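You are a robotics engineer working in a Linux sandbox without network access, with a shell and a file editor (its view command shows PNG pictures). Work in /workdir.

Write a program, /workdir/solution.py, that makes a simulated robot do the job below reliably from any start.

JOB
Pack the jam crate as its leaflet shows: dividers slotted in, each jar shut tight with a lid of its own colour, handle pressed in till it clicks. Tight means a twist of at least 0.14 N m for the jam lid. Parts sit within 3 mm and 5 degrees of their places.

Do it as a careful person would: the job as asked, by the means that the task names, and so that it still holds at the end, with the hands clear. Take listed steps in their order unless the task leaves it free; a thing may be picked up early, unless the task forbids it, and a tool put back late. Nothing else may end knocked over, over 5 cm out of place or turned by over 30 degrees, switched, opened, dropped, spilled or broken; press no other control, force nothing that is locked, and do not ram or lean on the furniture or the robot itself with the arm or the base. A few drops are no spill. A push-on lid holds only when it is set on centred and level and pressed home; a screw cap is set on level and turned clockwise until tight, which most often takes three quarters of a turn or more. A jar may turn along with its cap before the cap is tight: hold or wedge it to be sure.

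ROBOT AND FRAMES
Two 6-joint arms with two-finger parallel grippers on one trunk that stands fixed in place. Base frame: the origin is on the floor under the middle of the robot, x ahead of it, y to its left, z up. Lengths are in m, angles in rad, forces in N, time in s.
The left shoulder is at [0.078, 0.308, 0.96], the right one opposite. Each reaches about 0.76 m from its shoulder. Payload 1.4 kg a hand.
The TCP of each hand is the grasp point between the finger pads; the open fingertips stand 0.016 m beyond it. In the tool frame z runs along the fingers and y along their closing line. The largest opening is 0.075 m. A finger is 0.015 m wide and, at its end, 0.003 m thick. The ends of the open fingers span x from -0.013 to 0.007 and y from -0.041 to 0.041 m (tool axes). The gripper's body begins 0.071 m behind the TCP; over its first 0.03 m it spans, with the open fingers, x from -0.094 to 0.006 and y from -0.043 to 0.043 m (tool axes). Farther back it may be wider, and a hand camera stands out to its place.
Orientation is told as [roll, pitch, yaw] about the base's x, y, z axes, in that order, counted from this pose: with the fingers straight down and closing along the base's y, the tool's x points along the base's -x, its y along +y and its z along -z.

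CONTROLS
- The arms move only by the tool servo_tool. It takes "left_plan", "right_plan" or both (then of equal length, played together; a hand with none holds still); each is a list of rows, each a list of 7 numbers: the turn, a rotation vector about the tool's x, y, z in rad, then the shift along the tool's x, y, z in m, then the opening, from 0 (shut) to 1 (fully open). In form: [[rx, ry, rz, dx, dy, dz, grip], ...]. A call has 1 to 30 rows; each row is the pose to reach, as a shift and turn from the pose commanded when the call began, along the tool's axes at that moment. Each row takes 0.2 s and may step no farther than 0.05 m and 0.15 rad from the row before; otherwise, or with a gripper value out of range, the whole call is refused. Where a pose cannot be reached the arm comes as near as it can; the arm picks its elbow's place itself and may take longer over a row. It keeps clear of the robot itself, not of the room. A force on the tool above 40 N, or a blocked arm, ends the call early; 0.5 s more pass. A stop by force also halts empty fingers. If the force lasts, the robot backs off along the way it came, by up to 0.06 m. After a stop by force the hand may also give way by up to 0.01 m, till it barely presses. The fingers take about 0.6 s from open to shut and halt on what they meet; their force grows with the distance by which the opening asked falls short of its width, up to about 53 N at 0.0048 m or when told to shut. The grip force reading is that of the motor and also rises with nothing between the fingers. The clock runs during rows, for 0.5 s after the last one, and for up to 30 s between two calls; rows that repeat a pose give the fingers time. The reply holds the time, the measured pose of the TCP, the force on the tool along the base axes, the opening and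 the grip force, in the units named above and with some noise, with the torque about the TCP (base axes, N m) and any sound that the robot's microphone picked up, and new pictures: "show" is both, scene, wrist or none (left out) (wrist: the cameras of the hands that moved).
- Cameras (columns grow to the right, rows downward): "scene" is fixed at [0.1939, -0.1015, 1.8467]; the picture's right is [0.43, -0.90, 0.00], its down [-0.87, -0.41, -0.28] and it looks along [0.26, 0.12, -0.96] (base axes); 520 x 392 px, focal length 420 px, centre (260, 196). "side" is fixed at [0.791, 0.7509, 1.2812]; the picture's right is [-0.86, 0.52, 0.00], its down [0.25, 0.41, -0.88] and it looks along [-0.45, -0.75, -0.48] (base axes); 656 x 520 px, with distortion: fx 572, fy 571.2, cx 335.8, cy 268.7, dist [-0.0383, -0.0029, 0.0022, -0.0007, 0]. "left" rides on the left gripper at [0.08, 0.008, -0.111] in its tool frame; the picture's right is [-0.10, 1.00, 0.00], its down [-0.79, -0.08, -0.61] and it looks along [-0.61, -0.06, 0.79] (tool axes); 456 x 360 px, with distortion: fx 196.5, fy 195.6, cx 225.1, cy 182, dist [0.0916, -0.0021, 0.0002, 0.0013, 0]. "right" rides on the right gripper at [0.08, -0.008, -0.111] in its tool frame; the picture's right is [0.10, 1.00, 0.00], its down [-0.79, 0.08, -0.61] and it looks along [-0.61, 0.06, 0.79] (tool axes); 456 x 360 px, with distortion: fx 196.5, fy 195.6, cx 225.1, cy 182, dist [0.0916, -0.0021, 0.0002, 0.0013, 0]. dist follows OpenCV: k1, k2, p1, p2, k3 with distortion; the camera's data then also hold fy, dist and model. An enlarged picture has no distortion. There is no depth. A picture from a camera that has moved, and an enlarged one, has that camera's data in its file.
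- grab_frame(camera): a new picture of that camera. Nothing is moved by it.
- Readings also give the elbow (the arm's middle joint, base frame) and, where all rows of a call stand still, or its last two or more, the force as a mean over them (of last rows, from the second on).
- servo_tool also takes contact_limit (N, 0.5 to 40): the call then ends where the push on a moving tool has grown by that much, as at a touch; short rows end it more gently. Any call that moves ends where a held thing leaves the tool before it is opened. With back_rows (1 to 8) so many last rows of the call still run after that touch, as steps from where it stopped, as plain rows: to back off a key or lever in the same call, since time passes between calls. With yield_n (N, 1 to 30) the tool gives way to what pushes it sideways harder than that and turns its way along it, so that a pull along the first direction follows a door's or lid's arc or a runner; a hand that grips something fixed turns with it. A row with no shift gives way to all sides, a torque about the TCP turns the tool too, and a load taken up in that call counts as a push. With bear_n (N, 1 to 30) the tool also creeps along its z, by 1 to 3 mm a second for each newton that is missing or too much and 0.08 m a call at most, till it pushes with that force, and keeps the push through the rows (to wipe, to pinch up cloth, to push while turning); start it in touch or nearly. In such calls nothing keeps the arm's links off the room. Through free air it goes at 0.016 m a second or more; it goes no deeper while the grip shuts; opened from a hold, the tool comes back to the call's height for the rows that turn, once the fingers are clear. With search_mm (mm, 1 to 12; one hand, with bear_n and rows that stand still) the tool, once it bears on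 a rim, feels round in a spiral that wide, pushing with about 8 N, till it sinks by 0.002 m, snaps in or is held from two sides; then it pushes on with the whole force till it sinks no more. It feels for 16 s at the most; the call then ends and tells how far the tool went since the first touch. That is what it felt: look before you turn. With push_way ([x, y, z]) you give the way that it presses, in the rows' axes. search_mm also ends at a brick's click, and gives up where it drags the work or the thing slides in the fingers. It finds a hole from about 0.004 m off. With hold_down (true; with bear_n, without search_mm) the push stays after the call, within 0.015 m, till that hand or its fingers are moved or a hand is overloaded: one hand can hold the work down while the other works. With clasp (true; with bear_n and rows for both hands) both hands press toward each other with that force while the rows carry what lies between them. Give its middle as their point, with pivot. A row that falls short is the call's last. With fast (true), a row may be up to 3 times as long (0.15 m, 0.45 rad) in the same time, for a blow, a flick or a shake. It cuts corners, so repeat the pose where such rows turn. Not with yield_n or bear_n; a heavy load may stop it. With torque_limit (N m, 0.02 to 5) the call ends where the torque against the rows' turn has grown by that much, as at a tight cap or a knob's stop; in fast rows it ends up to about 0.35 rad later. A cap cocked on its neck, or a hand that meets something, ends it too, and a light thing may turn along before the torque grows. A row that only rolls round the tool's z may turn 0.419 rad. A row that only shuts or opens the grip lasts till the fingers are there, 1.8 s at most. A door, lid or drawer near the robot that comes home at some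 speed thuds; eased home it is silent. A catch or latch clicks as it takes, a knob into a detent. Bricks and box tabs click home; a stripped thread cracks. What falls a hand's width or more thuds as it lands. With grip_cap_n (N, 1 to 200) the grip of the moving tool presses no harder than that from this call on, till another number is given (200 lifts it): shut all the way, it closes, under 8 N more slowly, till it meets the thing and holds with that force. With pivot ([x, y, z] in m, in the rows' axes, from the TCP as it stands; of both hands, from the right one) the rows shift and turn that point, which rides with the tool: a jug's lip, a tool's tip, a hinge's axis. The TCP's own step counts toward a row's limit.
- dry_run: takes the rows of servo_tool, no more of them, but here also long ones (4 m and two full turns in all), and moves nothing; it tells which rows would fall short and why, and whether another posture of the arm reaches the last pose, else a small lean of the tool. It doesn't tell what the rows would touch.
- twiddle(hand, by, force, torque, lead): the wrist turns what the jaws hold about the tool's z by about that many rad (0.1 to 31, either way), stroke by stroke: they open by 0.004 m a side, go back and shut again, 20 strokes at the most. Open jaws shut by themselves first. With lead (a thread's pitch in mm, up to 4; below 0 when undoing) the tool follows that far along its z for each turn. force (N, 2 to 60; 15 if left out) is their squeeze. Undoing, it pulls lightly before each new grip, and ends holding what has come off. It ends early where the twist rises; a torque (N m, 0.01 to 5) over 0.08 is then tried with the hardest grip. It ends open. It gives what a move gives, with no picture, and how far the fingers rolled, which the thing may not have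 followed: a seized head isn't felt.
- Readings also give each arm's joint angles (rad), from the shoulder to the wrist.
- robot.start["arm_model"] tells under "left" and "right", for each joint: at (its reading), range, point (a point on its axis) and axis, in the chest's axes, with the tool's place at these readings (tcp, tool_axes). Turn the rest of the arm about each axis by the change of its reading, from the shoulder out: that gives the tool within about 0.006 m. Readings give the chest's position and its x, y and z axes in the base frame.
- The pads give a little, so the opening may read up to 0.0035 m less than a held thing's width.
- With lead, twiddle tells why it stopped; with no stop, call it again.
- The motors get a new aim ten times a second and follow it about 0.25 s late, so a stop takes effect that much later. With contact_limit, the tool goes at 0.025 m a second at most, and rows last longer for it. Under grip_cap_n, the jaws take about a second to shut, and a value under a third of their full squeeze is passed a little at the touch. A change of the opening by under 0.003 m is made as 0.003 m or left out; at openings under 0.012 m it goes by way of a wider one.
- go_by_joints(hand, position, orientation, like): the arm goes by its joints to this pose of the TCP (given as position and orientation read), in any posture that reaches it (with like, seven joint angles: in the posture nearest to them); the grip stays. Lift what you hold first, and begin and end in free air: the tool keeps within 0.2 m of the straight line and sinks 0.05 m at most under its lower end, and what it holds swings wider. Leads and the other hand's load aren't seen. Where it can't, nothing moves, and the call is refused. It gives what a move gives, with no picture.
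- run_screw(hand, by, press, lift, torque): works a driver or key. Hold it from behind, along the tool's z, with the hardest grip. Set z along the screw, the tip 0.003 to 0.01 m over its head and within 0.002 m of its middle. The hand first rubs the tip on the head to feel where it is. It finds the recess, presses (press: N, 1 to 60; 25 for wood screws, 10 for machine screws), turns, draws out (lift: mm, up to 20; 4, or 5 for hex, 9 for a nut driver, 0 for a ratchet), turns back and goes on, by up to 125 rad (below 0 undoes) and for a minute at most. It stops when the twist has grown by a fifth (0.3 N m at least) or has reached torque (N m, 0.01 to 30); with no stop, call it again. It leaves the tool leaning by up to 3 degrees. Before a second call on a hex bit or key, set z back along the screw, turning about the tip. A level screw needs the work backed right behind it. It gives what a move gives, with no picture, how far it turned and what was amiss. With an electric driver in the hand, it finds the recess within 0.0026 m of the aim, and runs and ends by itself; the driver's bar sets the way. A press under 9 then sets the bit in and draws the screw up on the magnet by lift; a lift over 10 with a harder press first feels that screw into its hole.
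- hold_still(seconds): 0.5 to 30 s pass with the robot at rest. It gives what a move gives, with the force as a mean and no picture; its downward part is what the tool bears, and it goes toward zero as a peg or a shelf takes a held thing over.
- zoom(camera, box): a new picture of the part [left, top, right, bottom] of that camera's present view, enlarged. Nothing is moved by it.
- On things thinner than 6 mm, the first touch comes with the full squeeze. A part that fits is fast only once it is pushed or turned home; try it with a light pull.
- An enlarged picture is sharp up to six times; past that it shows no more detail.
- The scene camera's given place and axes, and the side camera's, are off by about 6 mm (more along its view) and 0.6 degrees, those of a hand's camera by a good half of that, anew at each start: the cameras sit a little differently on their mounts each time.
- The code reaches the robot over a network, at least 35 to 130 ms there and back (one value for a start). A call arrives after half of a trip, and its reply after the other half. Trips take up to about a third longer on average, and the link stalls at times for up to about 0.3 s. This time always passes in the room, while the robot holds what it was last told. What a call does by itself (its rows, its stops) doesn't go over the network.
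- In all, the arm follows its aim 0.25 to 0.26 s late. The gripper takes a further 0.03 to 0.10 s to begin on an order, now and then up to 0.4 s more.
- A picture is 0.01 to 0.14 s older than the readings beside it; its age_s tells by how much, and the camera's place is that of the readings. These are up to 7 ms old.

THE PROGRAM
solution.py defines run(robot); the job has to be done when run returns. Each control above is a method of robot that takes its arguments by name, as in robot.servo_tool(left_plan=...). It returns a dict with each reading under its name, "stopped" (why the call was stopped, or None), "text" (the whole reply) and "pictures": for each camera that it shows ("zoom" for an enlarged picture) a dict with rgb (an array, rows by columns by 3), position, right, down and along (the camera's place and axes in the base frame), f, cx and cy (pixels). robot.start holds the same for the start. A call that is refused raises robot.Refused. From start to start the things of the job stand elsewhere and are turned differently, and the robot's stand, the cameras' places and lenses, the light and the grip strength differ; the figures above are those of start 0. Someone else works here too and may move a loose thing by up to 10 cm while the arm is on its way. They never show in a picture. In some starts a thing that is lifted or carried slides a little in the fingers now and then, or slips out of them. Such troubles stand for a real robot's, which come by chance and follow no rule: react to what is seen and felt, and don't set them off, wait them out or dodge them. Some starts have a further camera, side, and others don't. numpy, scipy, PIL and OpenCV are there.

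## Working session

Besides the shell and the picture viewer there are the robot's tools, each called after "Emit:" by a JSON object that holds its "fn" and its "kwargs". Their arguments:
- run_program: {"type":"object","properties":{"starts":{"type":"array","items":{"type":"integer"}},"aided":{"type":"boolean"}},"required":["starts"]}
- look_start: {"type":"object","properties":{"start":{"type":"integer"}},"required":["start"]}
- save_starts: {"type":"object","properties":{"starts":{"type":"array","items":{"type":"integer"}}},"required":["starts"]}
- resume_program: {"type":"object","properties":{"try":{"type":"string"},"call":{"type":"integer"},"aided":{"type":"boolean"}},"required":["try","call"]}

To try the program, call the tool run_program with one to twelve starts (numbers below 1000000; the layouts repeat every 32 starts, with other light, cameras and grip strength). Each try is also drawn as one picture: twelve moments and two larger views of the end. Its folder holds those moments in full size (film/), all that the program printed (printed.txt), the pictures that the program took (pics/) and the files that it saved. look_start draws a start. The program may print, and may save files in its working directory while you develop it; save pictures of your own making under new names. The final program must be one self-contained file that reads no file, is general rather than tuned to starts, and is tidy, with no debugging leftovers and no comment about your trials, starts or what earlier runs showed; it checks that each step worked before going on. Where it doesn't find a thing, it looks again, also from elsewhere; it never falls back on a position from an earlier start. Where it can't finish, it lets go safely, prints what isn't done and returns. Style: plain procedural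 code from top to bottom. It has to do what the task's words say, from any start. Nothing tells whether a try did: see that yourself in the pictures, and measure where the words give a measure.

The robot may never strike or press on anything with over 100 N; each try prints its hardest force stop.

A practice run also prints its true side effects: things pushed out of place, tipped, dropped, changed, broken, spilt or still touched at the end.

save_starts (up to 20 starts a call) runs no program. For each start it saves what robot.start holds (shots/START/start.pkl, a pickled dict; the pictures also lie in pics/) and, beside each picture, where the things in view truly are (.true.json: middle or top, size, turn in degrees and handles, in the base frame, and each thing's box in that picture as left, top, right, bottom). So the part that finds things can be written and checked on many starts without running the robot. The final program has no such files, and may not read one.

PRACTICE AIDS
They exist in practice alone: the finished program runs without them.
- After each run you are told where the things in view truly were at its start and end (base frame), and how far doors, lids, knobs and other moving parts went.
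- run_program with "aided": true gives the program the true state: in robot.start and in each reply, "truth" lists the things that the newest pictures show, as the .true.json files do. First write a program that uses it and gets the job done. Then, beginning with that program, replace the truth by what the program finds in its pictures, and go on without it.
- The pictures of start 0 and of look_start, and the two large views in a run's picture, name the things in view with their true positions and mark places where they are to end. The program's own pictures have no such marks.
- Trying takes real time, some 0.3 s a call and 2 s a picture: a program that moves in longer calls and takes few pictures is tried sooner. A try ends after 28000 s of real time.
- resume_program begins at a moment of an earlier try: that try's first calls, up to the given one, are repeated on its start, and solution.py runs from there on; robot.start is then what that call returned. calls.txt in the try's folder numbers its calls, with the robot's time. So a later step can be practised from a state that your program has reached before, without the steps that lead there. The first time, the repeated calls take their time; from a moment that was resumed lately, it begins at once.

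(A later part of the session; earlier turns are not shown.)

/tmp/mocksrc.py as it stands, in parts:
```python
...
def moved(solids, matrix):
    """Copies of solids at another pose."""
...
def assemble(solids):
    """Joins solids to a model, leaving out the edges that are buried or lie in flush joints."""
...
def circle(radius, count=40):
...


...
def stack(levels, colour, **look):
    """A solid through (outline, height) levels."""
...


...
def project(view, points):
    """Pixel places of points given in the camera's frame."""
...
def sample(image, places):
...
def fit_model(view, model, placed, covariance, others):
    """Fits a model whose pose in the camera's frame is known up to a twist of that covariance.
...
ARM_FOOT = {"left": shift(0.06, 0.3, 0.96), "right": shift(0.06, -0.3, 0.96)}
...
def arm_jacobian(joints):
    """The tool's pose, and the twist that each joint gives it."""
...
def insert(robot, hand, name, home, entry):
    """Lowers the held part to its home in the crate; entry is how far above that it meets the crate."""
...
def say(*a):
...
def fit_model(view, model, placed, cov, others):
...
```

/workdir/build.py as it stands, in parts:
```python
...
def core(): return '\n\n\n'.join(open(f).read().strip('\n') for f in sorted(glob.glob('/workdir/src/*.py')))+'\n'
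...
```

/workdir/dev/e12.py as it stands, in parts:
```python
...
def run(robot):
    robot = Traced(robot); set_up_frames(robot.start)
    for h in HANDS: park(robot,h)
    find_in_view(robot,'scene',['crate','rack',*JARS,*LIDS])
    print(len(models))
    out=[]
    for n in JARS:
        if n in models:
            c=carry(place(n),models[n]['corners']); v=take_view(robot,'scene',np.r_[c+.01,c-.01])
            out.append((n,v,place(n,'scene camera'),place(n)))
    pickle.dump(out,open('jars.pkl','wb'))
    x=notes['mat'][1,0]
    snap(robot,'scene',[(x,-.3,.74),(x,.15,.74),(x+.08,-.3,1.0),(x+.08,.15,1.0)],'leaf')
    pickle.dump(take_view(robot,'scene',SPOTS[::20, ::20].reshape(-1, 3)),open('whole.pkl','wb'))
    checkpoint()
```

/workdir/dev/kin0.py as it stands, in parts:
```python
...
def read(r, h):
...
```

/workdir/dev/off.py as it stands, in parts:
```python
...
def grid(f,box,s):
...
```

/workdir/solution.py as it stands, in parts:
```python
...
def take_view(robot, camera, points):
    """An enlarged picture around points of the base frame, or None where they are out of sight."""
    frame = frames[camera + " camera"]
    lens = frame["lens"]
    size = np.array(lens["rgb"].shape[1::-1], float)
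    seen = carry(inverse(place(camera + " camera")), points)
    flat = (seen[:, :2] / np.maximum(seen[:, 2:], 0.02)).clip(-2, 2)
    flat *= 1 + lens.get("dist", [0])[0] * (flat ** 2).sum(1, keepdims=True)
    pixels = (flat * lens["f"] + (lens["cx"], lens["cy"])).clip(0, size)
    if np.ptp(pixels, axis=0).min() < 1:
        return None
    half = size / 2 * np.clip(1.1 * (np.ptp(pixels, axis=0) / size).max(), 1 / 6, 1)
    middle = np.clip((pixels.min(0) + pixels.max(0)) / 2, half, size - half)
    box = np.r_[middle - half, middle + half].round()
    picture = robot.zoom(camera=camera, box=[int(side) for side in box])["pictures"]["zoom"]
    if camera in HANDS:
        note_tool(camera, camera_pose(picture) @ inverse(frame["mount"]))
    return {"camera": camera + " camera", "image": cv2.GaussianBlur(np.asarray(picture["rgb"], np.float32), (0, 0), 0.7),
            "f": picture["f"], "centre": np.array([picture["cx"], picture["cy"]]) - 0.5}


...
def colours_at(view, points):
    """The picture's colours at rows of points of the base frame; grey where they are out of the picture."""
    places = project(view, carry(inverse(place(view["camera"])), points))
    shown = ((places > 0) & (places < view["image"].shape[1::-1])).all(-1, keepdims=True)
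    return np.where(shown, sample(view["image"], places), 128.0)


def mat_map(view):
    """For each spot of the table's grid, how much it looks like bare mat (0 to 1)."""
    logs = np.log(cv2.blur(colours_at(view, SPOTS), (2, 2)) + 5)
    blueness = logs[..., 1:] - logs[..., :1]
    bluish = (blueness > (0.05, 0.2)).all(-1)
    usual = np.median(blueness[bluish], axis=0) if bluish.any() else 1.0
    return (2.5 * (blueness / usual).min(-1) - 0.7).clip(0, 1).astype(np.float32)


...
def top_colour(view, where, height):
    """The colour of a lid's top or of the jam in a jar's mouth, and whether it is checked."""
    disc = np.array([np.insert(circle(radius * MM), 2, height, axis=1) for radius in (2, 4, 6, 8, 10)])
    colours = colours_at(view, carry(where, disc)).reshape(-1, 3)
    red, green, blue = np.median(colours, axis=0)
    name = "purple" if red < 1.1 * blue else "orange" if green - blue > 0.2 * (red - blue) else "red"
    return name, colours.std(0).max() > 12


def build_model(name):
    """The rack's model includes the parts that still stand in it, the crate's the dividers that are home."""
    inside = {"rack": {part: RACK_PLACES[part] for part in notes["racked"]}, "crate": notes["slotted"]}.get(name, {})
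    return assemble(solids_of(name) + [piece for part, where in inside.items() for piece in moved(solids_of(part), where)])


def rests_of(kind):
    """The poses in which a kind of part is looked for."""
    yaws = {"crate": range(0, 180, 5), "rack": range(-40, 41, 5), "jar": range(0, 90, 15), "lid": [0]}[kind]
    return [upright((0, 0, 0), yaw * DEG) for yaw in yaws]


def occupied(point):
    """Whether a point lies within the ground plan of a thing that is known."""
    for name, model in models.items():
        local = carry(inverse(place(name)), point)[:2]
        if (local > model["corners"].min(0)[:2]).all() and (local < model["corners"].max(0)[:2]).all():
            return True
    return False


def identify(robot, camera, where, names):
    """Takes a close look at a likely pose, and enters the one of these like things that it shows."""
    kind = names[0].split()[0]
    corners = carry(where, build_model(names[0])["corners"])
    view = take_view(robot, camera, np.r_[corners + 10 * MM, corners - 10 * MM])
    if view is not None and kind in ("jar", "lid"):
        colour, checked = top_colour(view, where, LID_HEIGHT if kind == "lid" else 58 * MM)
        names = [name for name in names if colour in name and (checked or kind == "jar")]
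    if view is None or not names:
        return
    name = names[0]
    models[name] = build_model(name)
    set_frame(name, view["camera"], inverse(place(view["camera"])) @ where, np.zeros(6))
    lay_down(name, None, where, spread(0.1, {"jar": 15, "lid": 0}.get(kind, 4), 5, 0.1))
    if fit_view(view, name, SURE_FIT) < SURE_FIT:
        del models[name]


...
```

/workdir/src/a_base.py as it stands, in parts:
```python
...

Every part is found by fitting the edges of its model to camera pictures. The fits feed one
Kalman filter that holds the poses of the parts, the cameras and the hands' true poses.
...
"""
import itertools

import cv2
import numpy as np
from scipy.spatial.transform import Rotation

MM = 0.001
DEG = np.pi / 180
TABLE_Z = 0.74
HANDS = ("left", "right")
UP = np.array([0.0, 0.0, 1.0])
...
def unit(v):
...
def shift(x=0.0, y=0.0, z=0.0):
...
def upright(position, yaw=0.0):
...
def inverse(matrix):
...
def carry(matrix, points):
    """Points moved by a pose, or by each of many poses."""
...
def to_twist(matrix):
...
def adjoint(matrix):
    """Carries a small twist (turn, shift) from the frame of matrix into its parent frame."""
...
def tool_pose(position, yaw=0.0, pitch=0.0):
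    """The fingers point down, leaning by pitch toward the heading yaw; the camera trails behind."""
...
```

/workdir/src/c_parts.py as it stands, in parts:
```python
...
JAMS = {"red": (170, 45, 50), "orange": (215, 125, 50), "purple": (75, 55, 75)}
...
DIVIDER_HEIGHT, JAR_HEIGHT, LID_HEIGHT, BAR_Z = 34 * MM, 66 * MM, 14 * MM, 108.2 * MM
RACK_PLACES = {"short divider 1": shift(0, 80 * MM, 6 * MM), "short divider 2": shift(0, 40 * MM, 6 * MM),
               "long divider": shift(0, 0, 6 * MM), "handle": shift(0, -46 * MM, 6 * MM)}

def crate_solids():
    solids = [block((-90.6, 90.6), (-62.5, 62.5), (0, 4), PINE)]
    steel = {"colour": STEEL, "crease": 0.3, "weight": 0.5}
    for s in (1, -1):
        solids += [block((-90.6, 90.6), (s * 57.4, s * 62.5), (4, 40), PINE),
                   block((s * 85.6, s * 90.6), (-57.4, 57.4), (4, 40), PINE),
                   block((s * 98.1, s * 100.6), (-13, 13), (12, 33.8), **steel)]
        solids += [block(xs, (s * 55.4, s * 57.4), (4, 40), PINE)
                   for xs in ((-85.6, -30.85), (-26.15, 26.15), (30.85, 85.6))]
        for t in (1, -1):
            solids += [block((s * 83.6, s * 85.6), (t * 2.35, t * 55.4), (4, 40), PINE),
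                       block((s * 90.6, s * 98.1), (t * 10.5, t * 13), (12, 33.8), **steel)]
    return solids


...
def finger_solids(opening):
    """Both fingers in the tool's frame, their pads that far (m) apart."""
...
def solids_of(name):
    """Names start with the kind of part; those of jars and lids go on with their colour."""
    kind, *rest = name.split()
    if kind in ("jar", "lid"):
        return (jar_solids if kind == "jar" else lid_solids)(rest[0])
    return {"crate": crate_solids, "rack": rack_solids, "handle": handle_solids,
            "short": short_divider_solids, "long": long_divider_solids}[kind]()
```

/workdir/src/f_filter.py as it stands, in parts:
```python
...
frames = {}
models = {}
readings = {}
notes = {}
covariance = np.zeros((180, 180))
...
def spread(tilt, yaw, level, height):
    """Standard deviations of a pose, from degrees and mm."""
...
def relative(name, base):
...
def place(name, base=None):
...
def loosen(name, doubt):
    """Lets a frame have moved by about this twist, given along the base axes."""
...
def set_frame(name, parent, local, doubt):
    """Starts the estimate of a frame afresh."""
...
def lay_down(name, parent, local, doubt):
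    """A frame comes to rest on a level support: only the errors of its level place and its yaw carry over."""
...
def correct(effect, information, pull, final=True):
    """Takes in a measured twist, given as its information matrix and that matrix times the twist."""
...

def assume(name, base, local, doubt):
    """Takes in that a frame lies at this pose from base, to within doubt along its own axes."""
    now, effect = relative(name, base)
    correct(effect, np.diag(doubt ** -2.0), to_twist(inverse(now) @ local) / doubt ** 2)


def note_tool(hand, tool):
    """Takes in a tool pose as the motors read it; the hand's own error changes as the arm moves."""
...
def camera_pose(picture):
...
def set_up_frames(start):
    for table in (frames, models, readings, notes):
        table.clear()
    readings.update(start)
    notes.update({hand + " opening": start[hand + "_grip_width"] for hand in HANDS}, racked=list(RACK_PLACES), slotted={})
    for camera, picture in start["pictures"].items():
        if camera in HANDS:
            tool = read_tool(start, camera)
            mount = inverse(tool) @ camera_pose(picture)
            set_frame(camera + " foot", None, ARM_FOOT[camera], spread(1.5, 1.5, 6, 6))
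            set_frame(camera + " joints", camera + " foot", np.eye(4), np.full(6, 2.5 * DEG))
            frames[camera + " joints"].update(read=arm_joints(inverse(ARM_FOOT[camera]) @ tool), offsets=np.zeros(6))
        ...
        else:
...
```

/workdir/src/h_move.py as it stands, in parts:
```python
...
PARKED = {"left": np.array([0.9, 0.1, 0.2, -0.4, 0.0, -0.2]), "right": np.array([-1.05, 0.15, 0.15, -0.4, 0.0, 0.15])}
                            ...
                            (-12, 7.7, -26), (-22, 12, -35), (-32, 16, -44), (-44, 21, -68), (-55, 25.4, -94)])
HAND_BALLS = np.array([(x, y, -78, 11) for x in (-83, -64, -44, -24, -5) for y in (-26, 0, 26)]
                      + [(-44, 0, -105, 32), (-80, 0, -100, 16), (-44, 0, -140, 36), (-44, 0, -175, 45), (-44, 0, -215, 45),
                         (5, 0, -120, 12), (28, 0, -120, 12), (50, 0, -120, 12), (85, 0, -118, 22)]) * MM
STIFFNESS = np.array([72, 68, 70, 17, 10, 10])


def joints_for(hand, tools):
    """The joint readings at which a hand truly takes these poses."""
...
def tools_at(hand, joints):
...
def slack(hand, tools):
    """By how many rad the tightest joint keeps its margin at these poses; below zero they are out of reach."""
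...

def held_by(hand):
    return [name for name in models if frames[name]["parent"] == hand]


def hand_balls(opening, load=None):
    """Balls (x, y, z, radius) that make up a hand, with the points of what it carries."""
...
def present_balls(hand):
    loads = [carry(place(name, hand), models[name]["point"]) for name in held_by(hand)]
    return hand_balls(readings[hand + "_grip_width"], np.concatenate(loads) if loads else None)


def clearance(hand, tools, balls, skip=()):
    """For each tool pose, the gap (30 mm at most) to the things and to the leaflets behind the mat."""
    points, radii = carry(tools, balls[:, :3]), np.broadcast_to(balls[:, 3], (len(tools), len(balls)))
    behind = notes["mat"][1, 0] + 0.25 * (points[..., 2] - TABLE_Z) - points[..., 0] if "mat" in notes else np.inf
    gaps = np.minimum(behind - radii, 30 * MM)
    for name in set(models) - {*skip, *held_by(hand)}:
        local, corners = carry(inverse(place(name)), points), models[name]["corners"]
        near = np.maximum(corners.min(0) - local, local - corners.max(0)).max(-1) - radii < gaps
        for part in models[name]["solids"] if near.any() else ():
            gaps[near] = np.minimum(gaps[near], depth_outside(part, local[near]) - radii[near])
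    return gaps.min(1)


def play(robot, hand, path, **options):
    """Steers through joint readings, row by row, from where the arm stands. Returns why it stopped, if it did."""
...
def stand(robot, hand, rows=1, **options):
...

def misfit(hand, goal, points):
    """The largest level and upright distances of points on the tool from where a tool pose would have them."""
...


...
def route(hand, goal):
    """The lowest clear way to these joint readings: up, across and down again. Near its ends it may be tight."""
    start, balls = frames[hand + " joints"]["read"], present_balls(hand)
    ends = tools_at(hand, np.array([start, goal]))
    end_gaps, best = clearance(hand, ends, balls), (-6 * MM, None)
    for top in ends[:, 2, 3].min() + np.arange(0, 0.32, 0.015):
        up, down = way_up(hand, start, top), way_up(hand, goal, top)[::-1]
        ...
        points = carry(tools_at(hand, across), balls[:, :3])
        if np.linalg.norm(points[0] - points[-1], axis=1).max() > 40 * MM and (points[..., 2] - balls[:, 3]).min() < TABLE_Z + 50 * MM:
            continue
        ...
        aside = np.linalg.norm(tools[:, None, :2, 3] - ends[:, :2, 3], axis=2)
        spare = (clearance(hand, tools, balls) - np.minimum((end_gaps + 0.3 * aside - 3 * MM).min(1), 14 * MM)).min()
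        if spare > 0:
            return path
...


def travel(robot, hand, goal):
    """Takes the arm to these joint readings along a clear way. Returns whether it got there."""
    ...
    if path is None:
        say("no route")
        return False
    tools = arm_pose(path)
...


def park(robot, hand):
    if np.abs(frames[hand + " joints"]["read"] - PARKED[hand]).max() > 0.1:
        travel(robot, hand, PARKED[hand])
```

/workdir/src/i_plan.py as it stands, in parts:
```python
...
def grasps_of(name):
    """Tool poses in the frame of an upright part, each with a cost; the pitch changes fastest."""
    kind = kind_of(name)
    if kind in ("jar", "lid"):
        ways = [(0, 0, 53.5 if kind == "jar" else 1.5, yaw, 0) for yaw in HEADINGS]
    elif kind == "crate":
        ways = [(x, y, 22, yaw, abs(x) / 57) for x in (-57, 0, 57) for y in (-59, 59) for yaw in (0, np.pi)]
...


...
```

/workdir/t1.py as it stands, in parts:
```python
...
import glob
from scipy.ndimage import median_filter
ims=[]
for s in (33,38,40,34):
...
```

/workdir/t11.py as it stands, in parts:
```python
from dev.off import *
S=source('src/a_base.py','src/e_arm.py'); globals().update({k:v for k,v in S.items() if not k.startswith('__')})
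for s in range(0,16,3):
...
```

View /workdir/v/a.png

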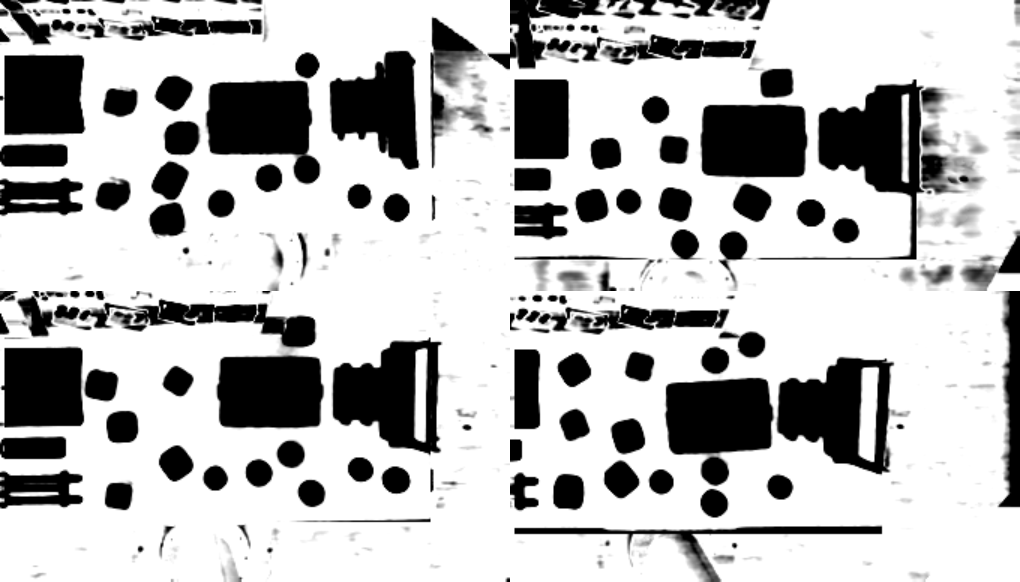

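```bash
cd /workdir && cp -r src /tmp/src_before_full && python3 - <<'EOF'
import re
def sub(f,a,b):
    s=open(f).read(); assert s.count(a)==1,(f,a,s.count(a)); open(f,'w').write(s.replace(a,b))
sub('src/a_base.py','import itertools\n','import functools\nimport itertools\n')
sub('src/a_base.py','from scipy.spatial','from scipy.ndimage import median_filter\nfrom scipy.spatial')
sub('src/c_parts.py','''

def crate_solids():''','''
JARS, LIDS = ([f"{kind} {colour} {number}" for colour in JAMS for number in (1, 2)] for kind in ("jar", "lid"))


def kind_of(name):
    """Names start with the kind of part; those of jars and lids go on with their colour."""
    return name.split()[0]


def colour_of(name):
    return name.split()[1]


def crate_solids():''')
sub('src/c_parts.py','''    """Names start with the kind of part; those of jars and lids go on with their colour."""
    kind, *rest = name.split()
    if kind in ("jar", "lid"):
        return (jar_solids if kind == "jar" else lid_solids)(rest[0])
''','''    kind = kind_of(name)
    if kind in ("jar", "lid"):
        return (jar_solids if kind == "jar" else lid_solids)(colour_of(name))
''')
sub('src/f_filter.py','''    notes.update({hand + " opening": start[hand + "_grip_width"] for hand in HANDS}, racked=list(RACK_PLACES), slotted={})
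''','''    notes.update({hand + " opening": start[hand + "_grip_width"] for hand in HANDS})
    notes.update(racked=list(RACK_PLACES), slotted={}, done=[], moved=[], labels={}, purple_end=np.array([1, -1, 0]))
''')
sub('src/f_filter.py','''def assume(name, base, local, doubt):
    """Takes in that a frame lies at this pose from base, to within doubt along its own axes."""
    now, effect = relative(name, base)
    correct(effect, np.diag(doubt ** -2.0), to_twist(inverse(now) @ local) / doubt ** 2)


''','''def on_table():
    return [name for name in models if frames[name]["parent"] is None]


def riding_on(parent):
    return [name for name in models if frames[name]["parent"] == parent]


''')
EOF
cat > src/g_look.py <<'EOF'
# ---------------------------------------------------------------- looking

LEAST_FIT = {"crate": 0.42, "lid": 0.25}
GRID = 3 * MM
SPOTS = np.stack(np.meshgrid(np.arange(0.18, 0.76, GRID), np.arange(-0.58, 0.44, GRID), [TABLE_Z], indexing="ij"), -1)[:, :, 0]


def take_view(robot, camera, points=SPOTS[::20, ::20].reshape(-1, 3)):
    """An enlarged picture around points of the base frame, or None where they are out of sight."""
    frame = frames[camera + " camera"]
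    lens = frame["lens"]
    size = np.array(lens["rgb"].shape[1::-1], float)
    seen = carry(inverse(place(camera + " camera")), points)
    flat = (seen[:, :2] / np.maximum(seen[:, 2:], 0.02)).clip(-2, 2)
    flat *= 1 + lens.get("dist", [0])[0] * (flat ** 2).sum(1, keepdims=True)
    pixels = (flat * lens["f"] + (lens["cx"], lens["cy"])).clip(0, size)
    if np.ptp(pixels, axis=0).min() < 1:
        return None
    half = size / 2 * np.clip(1.1 * (np.ptp(pixels, axis=0) / size).max(), 1 / 6, 1)
    middle = np.clip((pixels.min(0) + pixels.max(0)) / 2, half, size - half)
    box = np.r_[middle - half, middle + half].round()
    picture = robot.zoom(camera=camera, box=[int(side) for side in box])["pictures"]["zoom"]
    if camera in HANDS:
        note_tool(camera, camera_pose(picture) @ inverse(frame["mount"]))
    return {"camera": camera + " camera", "image": cv2.GaussianBlur(np.asarray(picture["rgb"], np.float32), (0, 0), 0.7),
            "f": picture["f"], "centre": np.array([picture["cx"], picture["cy"]]) - 0.5}


def model_of(name):
    if name in HANDS:
        return assemble(finger_solids(readings[name + "_grip_width"]))
    return models[name]


def view_of(robot, camera, name, margin=4 * MM):
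    """An enlarged picture of where a thing may be."""
    effect = relative(name, camera + " camera")[1]
    margin += 2.5 * np.sqrt(np.diag(effect @ covariance @ effect.T)[3:].max())
    points = carry(place(name), model_of(name)["point"])
    return take_view(robot, camera, np.concatenate([points + margin * way for way in np.r_[np.eye(3), -np.eye(3)]]))


def fit_view(view, name, least):
    """Fits a thing to a picture and, from the quality least on, takes the fit in. Returns its quality."""
    model = model_of(name)
    middle, size = model["point"].mean(0), model["point"].std(0).max() * 1.5
    for last in (False, True):
        placed, effect = relative(name, view["camera"])
        sight = middle - inverse(placed)[:3, 3]
        blur = max(0.15 * MM, 0.5 * np.linalg.norm(sight) / view["f"])
        bias = np.diag(np.repeat([blur / size, blur], 3) ** 2)
        bias[3:, 3:] += np.outer(sight, sight) * (0.7 * blur / size) ** 2
        bias = adjoint(shift(*middle)) @ bias @ adjoint(shift(*middle)).T
        prior = 2 * effect @ covariance @ effect.T + 4 * bias
        others = [(model_of(other), place(other, view["camera"])) for other in [*models, *HANDS] if other != name]
        twist, information, quality = fit_model(view, model, placed, prior, others)
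        if quality < least:
            return quality
        final = last or np.linalg.norm(twist[3:]) + size * np.linalg.norm(twist[:3]) < 4 * MM
        damping = np.linalg.inv(np.eye(6) + information @ bias)
        correct(effect, damping @ information, damping @ (information + np.linalg.inv(prior)) @ twist, final)
        if final:
            return quality


def recognise(view, name, slip=None):
    """Whether a picture shows a thing where it should be or, if that fits clearly better, moved by about slip."""
    if view is None:
        return False
    least = LEAST_FIT.get(kind_of(name), 0.33)
    if slip is not None:
        better, before = max(least, fit_view(view, name, np.inf) + 0.08), covariance.copy()
        loosen(name, slip)
        if fit_view(view, name, better) >= better:
            say("SLIPPED", name)  #DEV
            return True
        covariance[:] = before
    return fit_view(view, name, least) >= least


def measure(robot, camera, name, slip=None):
    """Looks at a thing. Returns whether it is there."""
    return recognise(view_of(robot, camera, name, 4 * MM if slip is None else 8 * MM), name, slip)


def colours_at(view, points):
    """The picture's colours at rows of points of the base frame; grey where they are out of the picture."""
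    places = project(view, carry(inverse(place(view["camera"])), points))
    shown = ((places > 0) & (places < view["image"].shape[1::-1])).all(-1, keepdims=True)
    return np.where(shown, sample(view["image"], places), 128.0)


def top_colour(view, where, height):
    """The colour of a lid's top or of the jam in a jar's mouth, and whether it is checked."""
    disc = np.array([np.insert(circle(radius * MM), 2, height, axis=1) for radius in (2, 4, 6, 8, 10)])
    colours = colours_at(view, carry(where, disc)).reshape(-1, 3)
    red, green, blue = np.median(colours, axis=0)
    name = "purple" if red < 1.1 * blue else "orange" if green - blue > 0.2 * (red - blue) else "red"
    return name, colours.std(0).max() > 12


def read_labels(view, name):
    """Tells a jar's labelled sides by their print and turns its frame's y toward them. Returns whether it had to."""
    across, high = np.meshgrid(np.arange(-17, 18), np.arange(15, 35))
    face = np.stack([across, np.full(across.shape, -25), high], -1) * MM
    for quarter in range(4):
        side = place(name) @ upright((0, 0, 0), quarter * np.pi / 2)
        facing = -unit(carry(inverse(side), place(view["camera"])[:3, 3]) - face.mean((0, 1)))[1]
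        green = np.log(colours_at(view, carry(side, face))[..., 1] + 15)
        detail = np.abs(green[:, 6:] - 2 * green[:, 3:-3] + green[:, :-6]).mean()
        notes["labels"][name] += (-1) ** quarter * np.clip((detail - 0.085) / 0.03, -1, 1) * np.clip((facing - 0.03) / 0.07, 0, 1)
    say("labels", name, "%.2f" % notes["labels"][name])  #DEV
    if notes["labels"][name] >= 0:
        return False
    quarter_turn, slot = upright((0, 0, 0), np.pi / 2), frames[name]["slot"]
    notes["labels"][name] *= -1
    frames[name]["pose"] = frames[name]["pose"] @ quarter_turn
    covariance[slot] = adjoint(quarter_turn).T @ covariance[slot]
    covariance[:, slot] = covariance[:, slot] @ adjoint(quarter_turn)
    return True


# ---------------------------------------------------------------- maps of the table, and finding things on it

def mat_map(view):
    """For each spot of the table's grid, how much it looks like bare mat (0 to 1)."""
    logs = np.log(cv2.blur(colours_at(view, SPOTS), (2, 2)) + 5)
    blueness = logs[..., 1:] - logs[..., :1]
    bluish = (blueness > (0.05, 0.2)).all(-1)
    usual = np.median(blueness[bluish], axis=0) if bluish.any() else 1.0
    return (2.5 * (blueness / usual).min(-1) - 0.7).clip(0, 1).astype(np.float32)


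def find_mat(view):
    """The mat's lowest and highest x and y."""
    pieces, stats = cv2.connectedComponentsWithStats((mat_map(view) > 0.7).astype(np.uint8))[1:3]
    mat = pieces == 1 + stats[1:, cv2.CC_STAT_AREA].argmax()
    rows, columns = (np.flatnonzero(mat.sum(axis) > least)[[0, -1]] for axis, least in ((1, 60), (0, 12)))
    return SPOTS[rows, columns, :2]


def on_mat(points, margin):
    low, high = notes["mat"]
    return ((points[..., :2] > low + margin) & (points[..., :2] < high - margin)).all(-1)


def bare_map(view):
    """Like mat_map; off the mat, a spot is bare where it looks like the rest of its row."""
    logs = np.log(cv2.blur(colours_at(view, SPOTS), (2, 2)) + 5)
    tint = logs - 0.8 * logs.mean(-1, keepdims=True)
    plain = (1.5 - np.linalg.norm(tint - median_filter(tint, (1, 61, 1)), axis=2) / 0.08).clip(0, 1)
    return np.maximum(mat_map(view), plain * ~on_mat(SPOTS, 8 * MM)).astype(np.float32)


def silhouette(solids, where, eye):
    """The spots of the table's grid that solids hide from an eye."""
    mask = np.zeros(SPOTS.shape[:2], np.uint8)
    for part in solids:
        rays = carry(where, part["corners"]) - eye
        cells = (eye + rays * (TABLE_Z - eye[2]) / np.minimum(rays[:, 2:], -0.01) - SPOTS[0, 0])[:, 1::-1] / GRID
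        cv2.fillConvexPoly(mask, cv2.convexHull((8 * cells).round().astype(np.int32)), 1, shift=3)
    return mask


def distance_to(mask):
    return GRID * cv2.distanceTransform((mask == 0).astype(np.uint8), cv2.DIST_L2, 5).clip(0, 1000)


def map_value(grid, points):
    """What a map of the table holds under points of the base frame."""
    cells = ((points[..., :2] - SPOTS[0, 0, :2]) / GRID).round().astype(int).clip(0, np.array(grid.shape) - 1)
    return grid[cells[..., 0], cells[..., 1]]


def map_strangers(view):
    """Notes how far each spot lies from anything on the mat that is not a known part."""
    eye = place(view["camera"])[:3, 3]
    known = np.any([silhouette(models[name]["solids"], place(name), eye) for name in models] + [SPOTS[..., 2] < 0], axis=0)
    strange = (mat_map(view) < 0.5) & on_mat(SPOTS, 10 * MM) & (distance_to(known) > 10 * MM)
    notes["room"] = distance_to(cv2.morphologyEx(strange.astype(np.uint8), cv2.MORPH_OPEN, np.ones((2, 2))))


def undisturbed(robot):
    """Whether no bare mat shows where a thing should stand."""
    bare, eye = mat_map(take_view(robot, "scene")) > 0.8, place("scene camera")[:3, 3]
    cores = [cv2.erode(silhouette(models[name]["solids"], place(name), eye), np.ones((5, 5))) > 0 for name in on_table()]
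    say("bare", {n: round(float(bare[c].mean()), 2) for n, c in zip(on_table(), cores) if bare[c].mean() > 0.03})  #DEV
    return all(bare[core].sum() <= 0.2 * core.sum() for core in cores)


def search(view, solids, rests):
    """Poses on the table, best first, at which the solids' outline matches what covers the table."""
    bare, eye = bare_map(view), place(view["camera"])[:3, 3]
    middle = np.array(bare.shape) // 2
    scores = np.zeros((len(rests), *bare.shape), np.float32)
    for rows, columns in itertools.product(*(np.array_split(np.arange(n), 1 + n // 70) for n in bare.shape)):
        tile = np.ix_(rows, columns)
        for score, rest in zip(scores, rests):
            inside = silhouette(solids, shift(*SPOTS[tuple(middle)]) @ rest, eye + SPOTS[tuple(middle)] - SPOTS[tile].mean((0, 1)))
            border = cv2.dilate(inside, np.ones((5, 5))) - inside
            left, top, width, height = cv2.boundingRect(np.r_[np.argwhere(border), [middle]][:, ::-1].astype(np.int32))
            kernel = (border / max(1, border.sum()) - inside / max(1, inside.sum()))[top:top + height, left:left + width]
            score[tile] = cv2.filter2D(bare, -1, kernel, anchor=(int(middle[1] - left), int(middle[0] - top)),
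                                       borderType=cv2.BORDER_CONSTANT)[tile]
    best = scores.max(0) * on_mat(SPOTS, -25 * MM)
    peaks = np.argwhere((best == cv2.dilate(best, np.ones((13, 13)))) & (best > 0.3))
    return [shift(*SPOTS[row, column]) @ rests[scores[:, row, column].argmax()]
            for row, column in sorted(peaks, key=lambda peak: -best[tuple(peak)])]


def build_model(name):
    """The rack's model includes the parts that still stand in it, the crate's the dividers that are home."""
    inside = {"rack": {part: RACK_PLACES[part] for part in notes["racked"]}, "crate": notes["slotted"]}.get(name, {})
    return assemble(solids_of(name) + [piece for part, where in inside.items() for piece in moved(solids_of(part), where)])


def rests_of(kind):
    """The poses in which a kind of part is looked for."""
    yaws = {"crate": range(0, 180, 5), "rack": range(-40, 41, 5), "jar": range(0, 90, 15), "lid": [0]}[kind]
    return [upright((0, 0, 0), yaw * DEG) for yaw in yaws]


def occupied(point):
    """Whether a point lies within the ground plan of a thing that is known."""
    for name in on_table():
        local, corners = carry(inverse(place(name)), point)[:2], models[name]["corners"][:, :2]
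        if (local > corners.min(0)).all() and (local < corners.max(0)).all():
            return True
    return False


def identify(robot, camera, where, names):
    """Takes a close look at a likely pose, and enters the one of these like things that it shows."""
    kind = kind_of(names[0])
    corners = carry(where, build_model(names[0])["corners"])
    view = take_view(robot, camera, np.r_[corners + 10 * MM, corners - 10 * MM])
    if view is not None and kind in ("jar", "lid"):
        colour, checked = top_colour(view, where, LID_HEIGHT if kind == "lid" else 58 * MM)
        names = [name for name in names if colour_of(name) == colour and (checked or kind == "jar")]
    if view is None or not names:
        return
    if kind == "crate" and where[:3, 0] @ notes["purple_end"] < 0:
        where = where @ upright((0, 0, 0), np.pi)
    name = names[0]
    models[name] = build_model(name)
    set_frame(name, view["camera"], inverse(place(view["camera"])) @ where, np.zeros(6))
    lay_down(name, None, where, spread(0.1, {"jar": 15, "lid": 0}.get(kind, 4), 5, 0.1))
    if not recognise(view, name):
        del models[name]
    elif kind == "jar":
        notes["labels"][name] = 0.0
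        read_labels(view, name)


def missing():
    needed = ["crate", "rack", *JARS, *LIDS]
    return [name for name in needed if name not in models and name not in notes["done"]]


def find_in_view(robot, view):
    """Looks over as much of the table as a view shows for the things that are missing."""
    camera, to_camera = kind_of(view["camera"]), inverse(place(view["camera"]))
    for kind in dict.fromkeys(map(kind_of, missing())):
        wanted = [name for name in missing() if kind_of(name) == kind]
        solids, tries = build_model(wanted[0])["solids"], len(wanted) + 8
        for part in riding_on(wanted[0]):
            solids += moved(models[part]["solids"], frames[part]["pose"])
        before = place(view["camera"])
        for where in search(view, solids, rests_of(kind)):
            where[:2, 3] = carry(place(view["camera"]) @ inverse(before), where[:3, 3])[:2]
            if wanted and tries and not occupied(where[:3, 3]):
                identify(robot, camera, where, wanted)
                wanted, tries = [name for name in wanted if name not in models], tries - 1
EOF
sed -i 's/    camera, to_camera = kind_of(view\["camera"\]), inverse(place(view\["camera"\]))/    camera = kind_of(view["camera"])/' src/g_look.py
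python3 - <<'EOF'
def sub(f,a,b):
    s=open(f).read(); assert s.count(a)==1,(f,a,s.count(a)); open(f,'w').write(s.replace(a,b))
f='/workdir/src/h_move.py'
sub(f,'''for y in (-26, 0, 26)]
''','''for y in (-26, 0, 26)]
                      + [(x, y, z, 4) for x in range(-90, 3, 7) for y in (-39, 39) for z in (-75, -82)]
''')
sub(f,'''def held_by(hand):
    return [name for name in models if frames[name]["parent"] == hand]


''','')
sub(f,'''def clearance(hand, tools, balls, skip=()):
    """For each tool pose, the gap (30 mm at most) to the things and to the leaflets behind the mat."""
    points, radii = carry(tools, balls[:, :3]), np.broadcast_to(balls[:, 3], (len(tools), len(balls)))
    behind = notes["mat"][1, 0] + 0.25 * (points[..., 2] - TABLE_Z) - points[..., 0] if "mat" in notes else np.inf
    gaps = np.minimum(behind - radii, 30 * MM)
    for name in set(models) - {*skip, *held_by(hand)}:
        local, corners = carry(inverse(place(name)), points), models[name]["corners"]
        near = np.maximum(corners.min(0) - local, local - corners.max(0)).max(-1) - radii < gaps
        for part in models[name]["solids"] if near.any() else ():
''','''def obstacles(*skip):
    """The models and poses of all things but these."""
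    return [(models[name], place(name)) for name in models if name not in skip]


def clearance(tools, balls, things):
    """For each tool pose, the gap (30 mm at most) to things, to strangers on the mat and to the leaflets behind it."""
    points, radii = carry(tools, balls[:, :3]), np.broadcast_to(balls[:, 3], (len(tools), len(balls)))
    gaps, heights = np.full(radii.shape, 30 * MM), points[..., 2] - TABLE_Z
    if "room" in notes:
        behind = np.maximum(notes["mat"][1, 0] + 0.25 * heights - points[..., 0], np.where(radii > 0, -1, 20 * MM - heights))
        strangers = np.maximum(map_value(notes["room"], points) - GRID, heights - STRANGER_HEIGHT)
        gaps = np.minimum(gaps, np.minimum(behind, strangers) - radii)
    for model, where in things:
        local, corners = carry(inverse(where), points), model["corners"]
        near = np.maximum(corners.min(0) - local, local - corners.max(0)).max(-1) - radii < gaps
        for part in model["solids"] if near.any() else ():
''')
sub(f,'''np.maximum(notes["mat"][1, 0] + 0.25 * heights - points[..., 0], np.where(radii > 0, -1, 20 * MM - heights))''','''notes["mat"][1, 0] + 10 * MM + 0.25 * heights - points[..., 0]''')
sub(f,'STIFFNESS = np.array([72, 68, 70, 17, 10, 10])','STIFFNESS = np.array([72, 68, 70, 17, 10, 10])\nSTRANGER_HEIGHT = 60 * MM')
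sub(f,'''    start, balls = frames[hand + " joints"]["read"], present_balls(hand)
    ends = tools_at(hand, np.array([start, goal]))
    end_gaps, best = clearance(hand, ends, balls), (-6 * MM, None)
''','''    start, balls, things = frames[hand + " joints"]["read"], present_balls(hand), obstacles(*riding_on(hand))
    ends = tools_at(hand, np.array([start, goal]))
    end_gaps, best = clearance(ends, balls, things), (-6 * MM, None)
    lowest = TABLE_Z + (50 if riding_on(hand) else 75) * MM
''')
sub(f,'.min() < TABLE_Z + 50 * MM:','.min() < lowest:')
sub(f,'clearance(hand, tools, balls) - np','clearance(tools, balls, things) - np')
sub(f,'        say("no route")\n','        say("no route")  #DEV\n')
s=open(f).read().replace('held_by(','riding_on('); open(f,'w').write(s)
sub(f,'''def misfit(''','''def push_down(robot, hand, force):
    """Adds so many N to the downward push of a hand that bears on something, by the stiffness of its joints."""
    joints = frames[hand + " joints"]["read"]
    tool, jacobian = arm_jacobian(joints)
    return play(robot, hand, [joints + jacobian[3:].T @ tool[2, :3] * -force * share / STIFFNESS
                              for share in np.linspace(0, 1, 2 + int(abs(force) / 4))[1:]])


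def misfit(''')
sub(f,'''        travel(robot, hand, PARKED[hand])''','''        travel(robot, hand, PARKED[hand])


def hover_over(robot, hand, point, height, swing=0.0):
    """Takes a hand to where its camera looks down at a point of the table. Returns whether it got there."""
    toward = unit((point - ARM_FOOT[hand][:3, 3]) * (1, 1, 0))
    tools = np.array([tool_pose(point + height * UP - back * toward, np.arctan2(toward[1], toward[0]) + swing, pitch * DEG)
                      for back in (0.05, 0.1, 0.15, 0.2) for pitch in range(0, 31, 5)])
    reachable = tools[slack(hand, tools) > 0]
    return len(reachable) > 0 and travel(robot, hand, joints_for(hand, reachable[0]))''')
EOF
```

```text
(no output)
```

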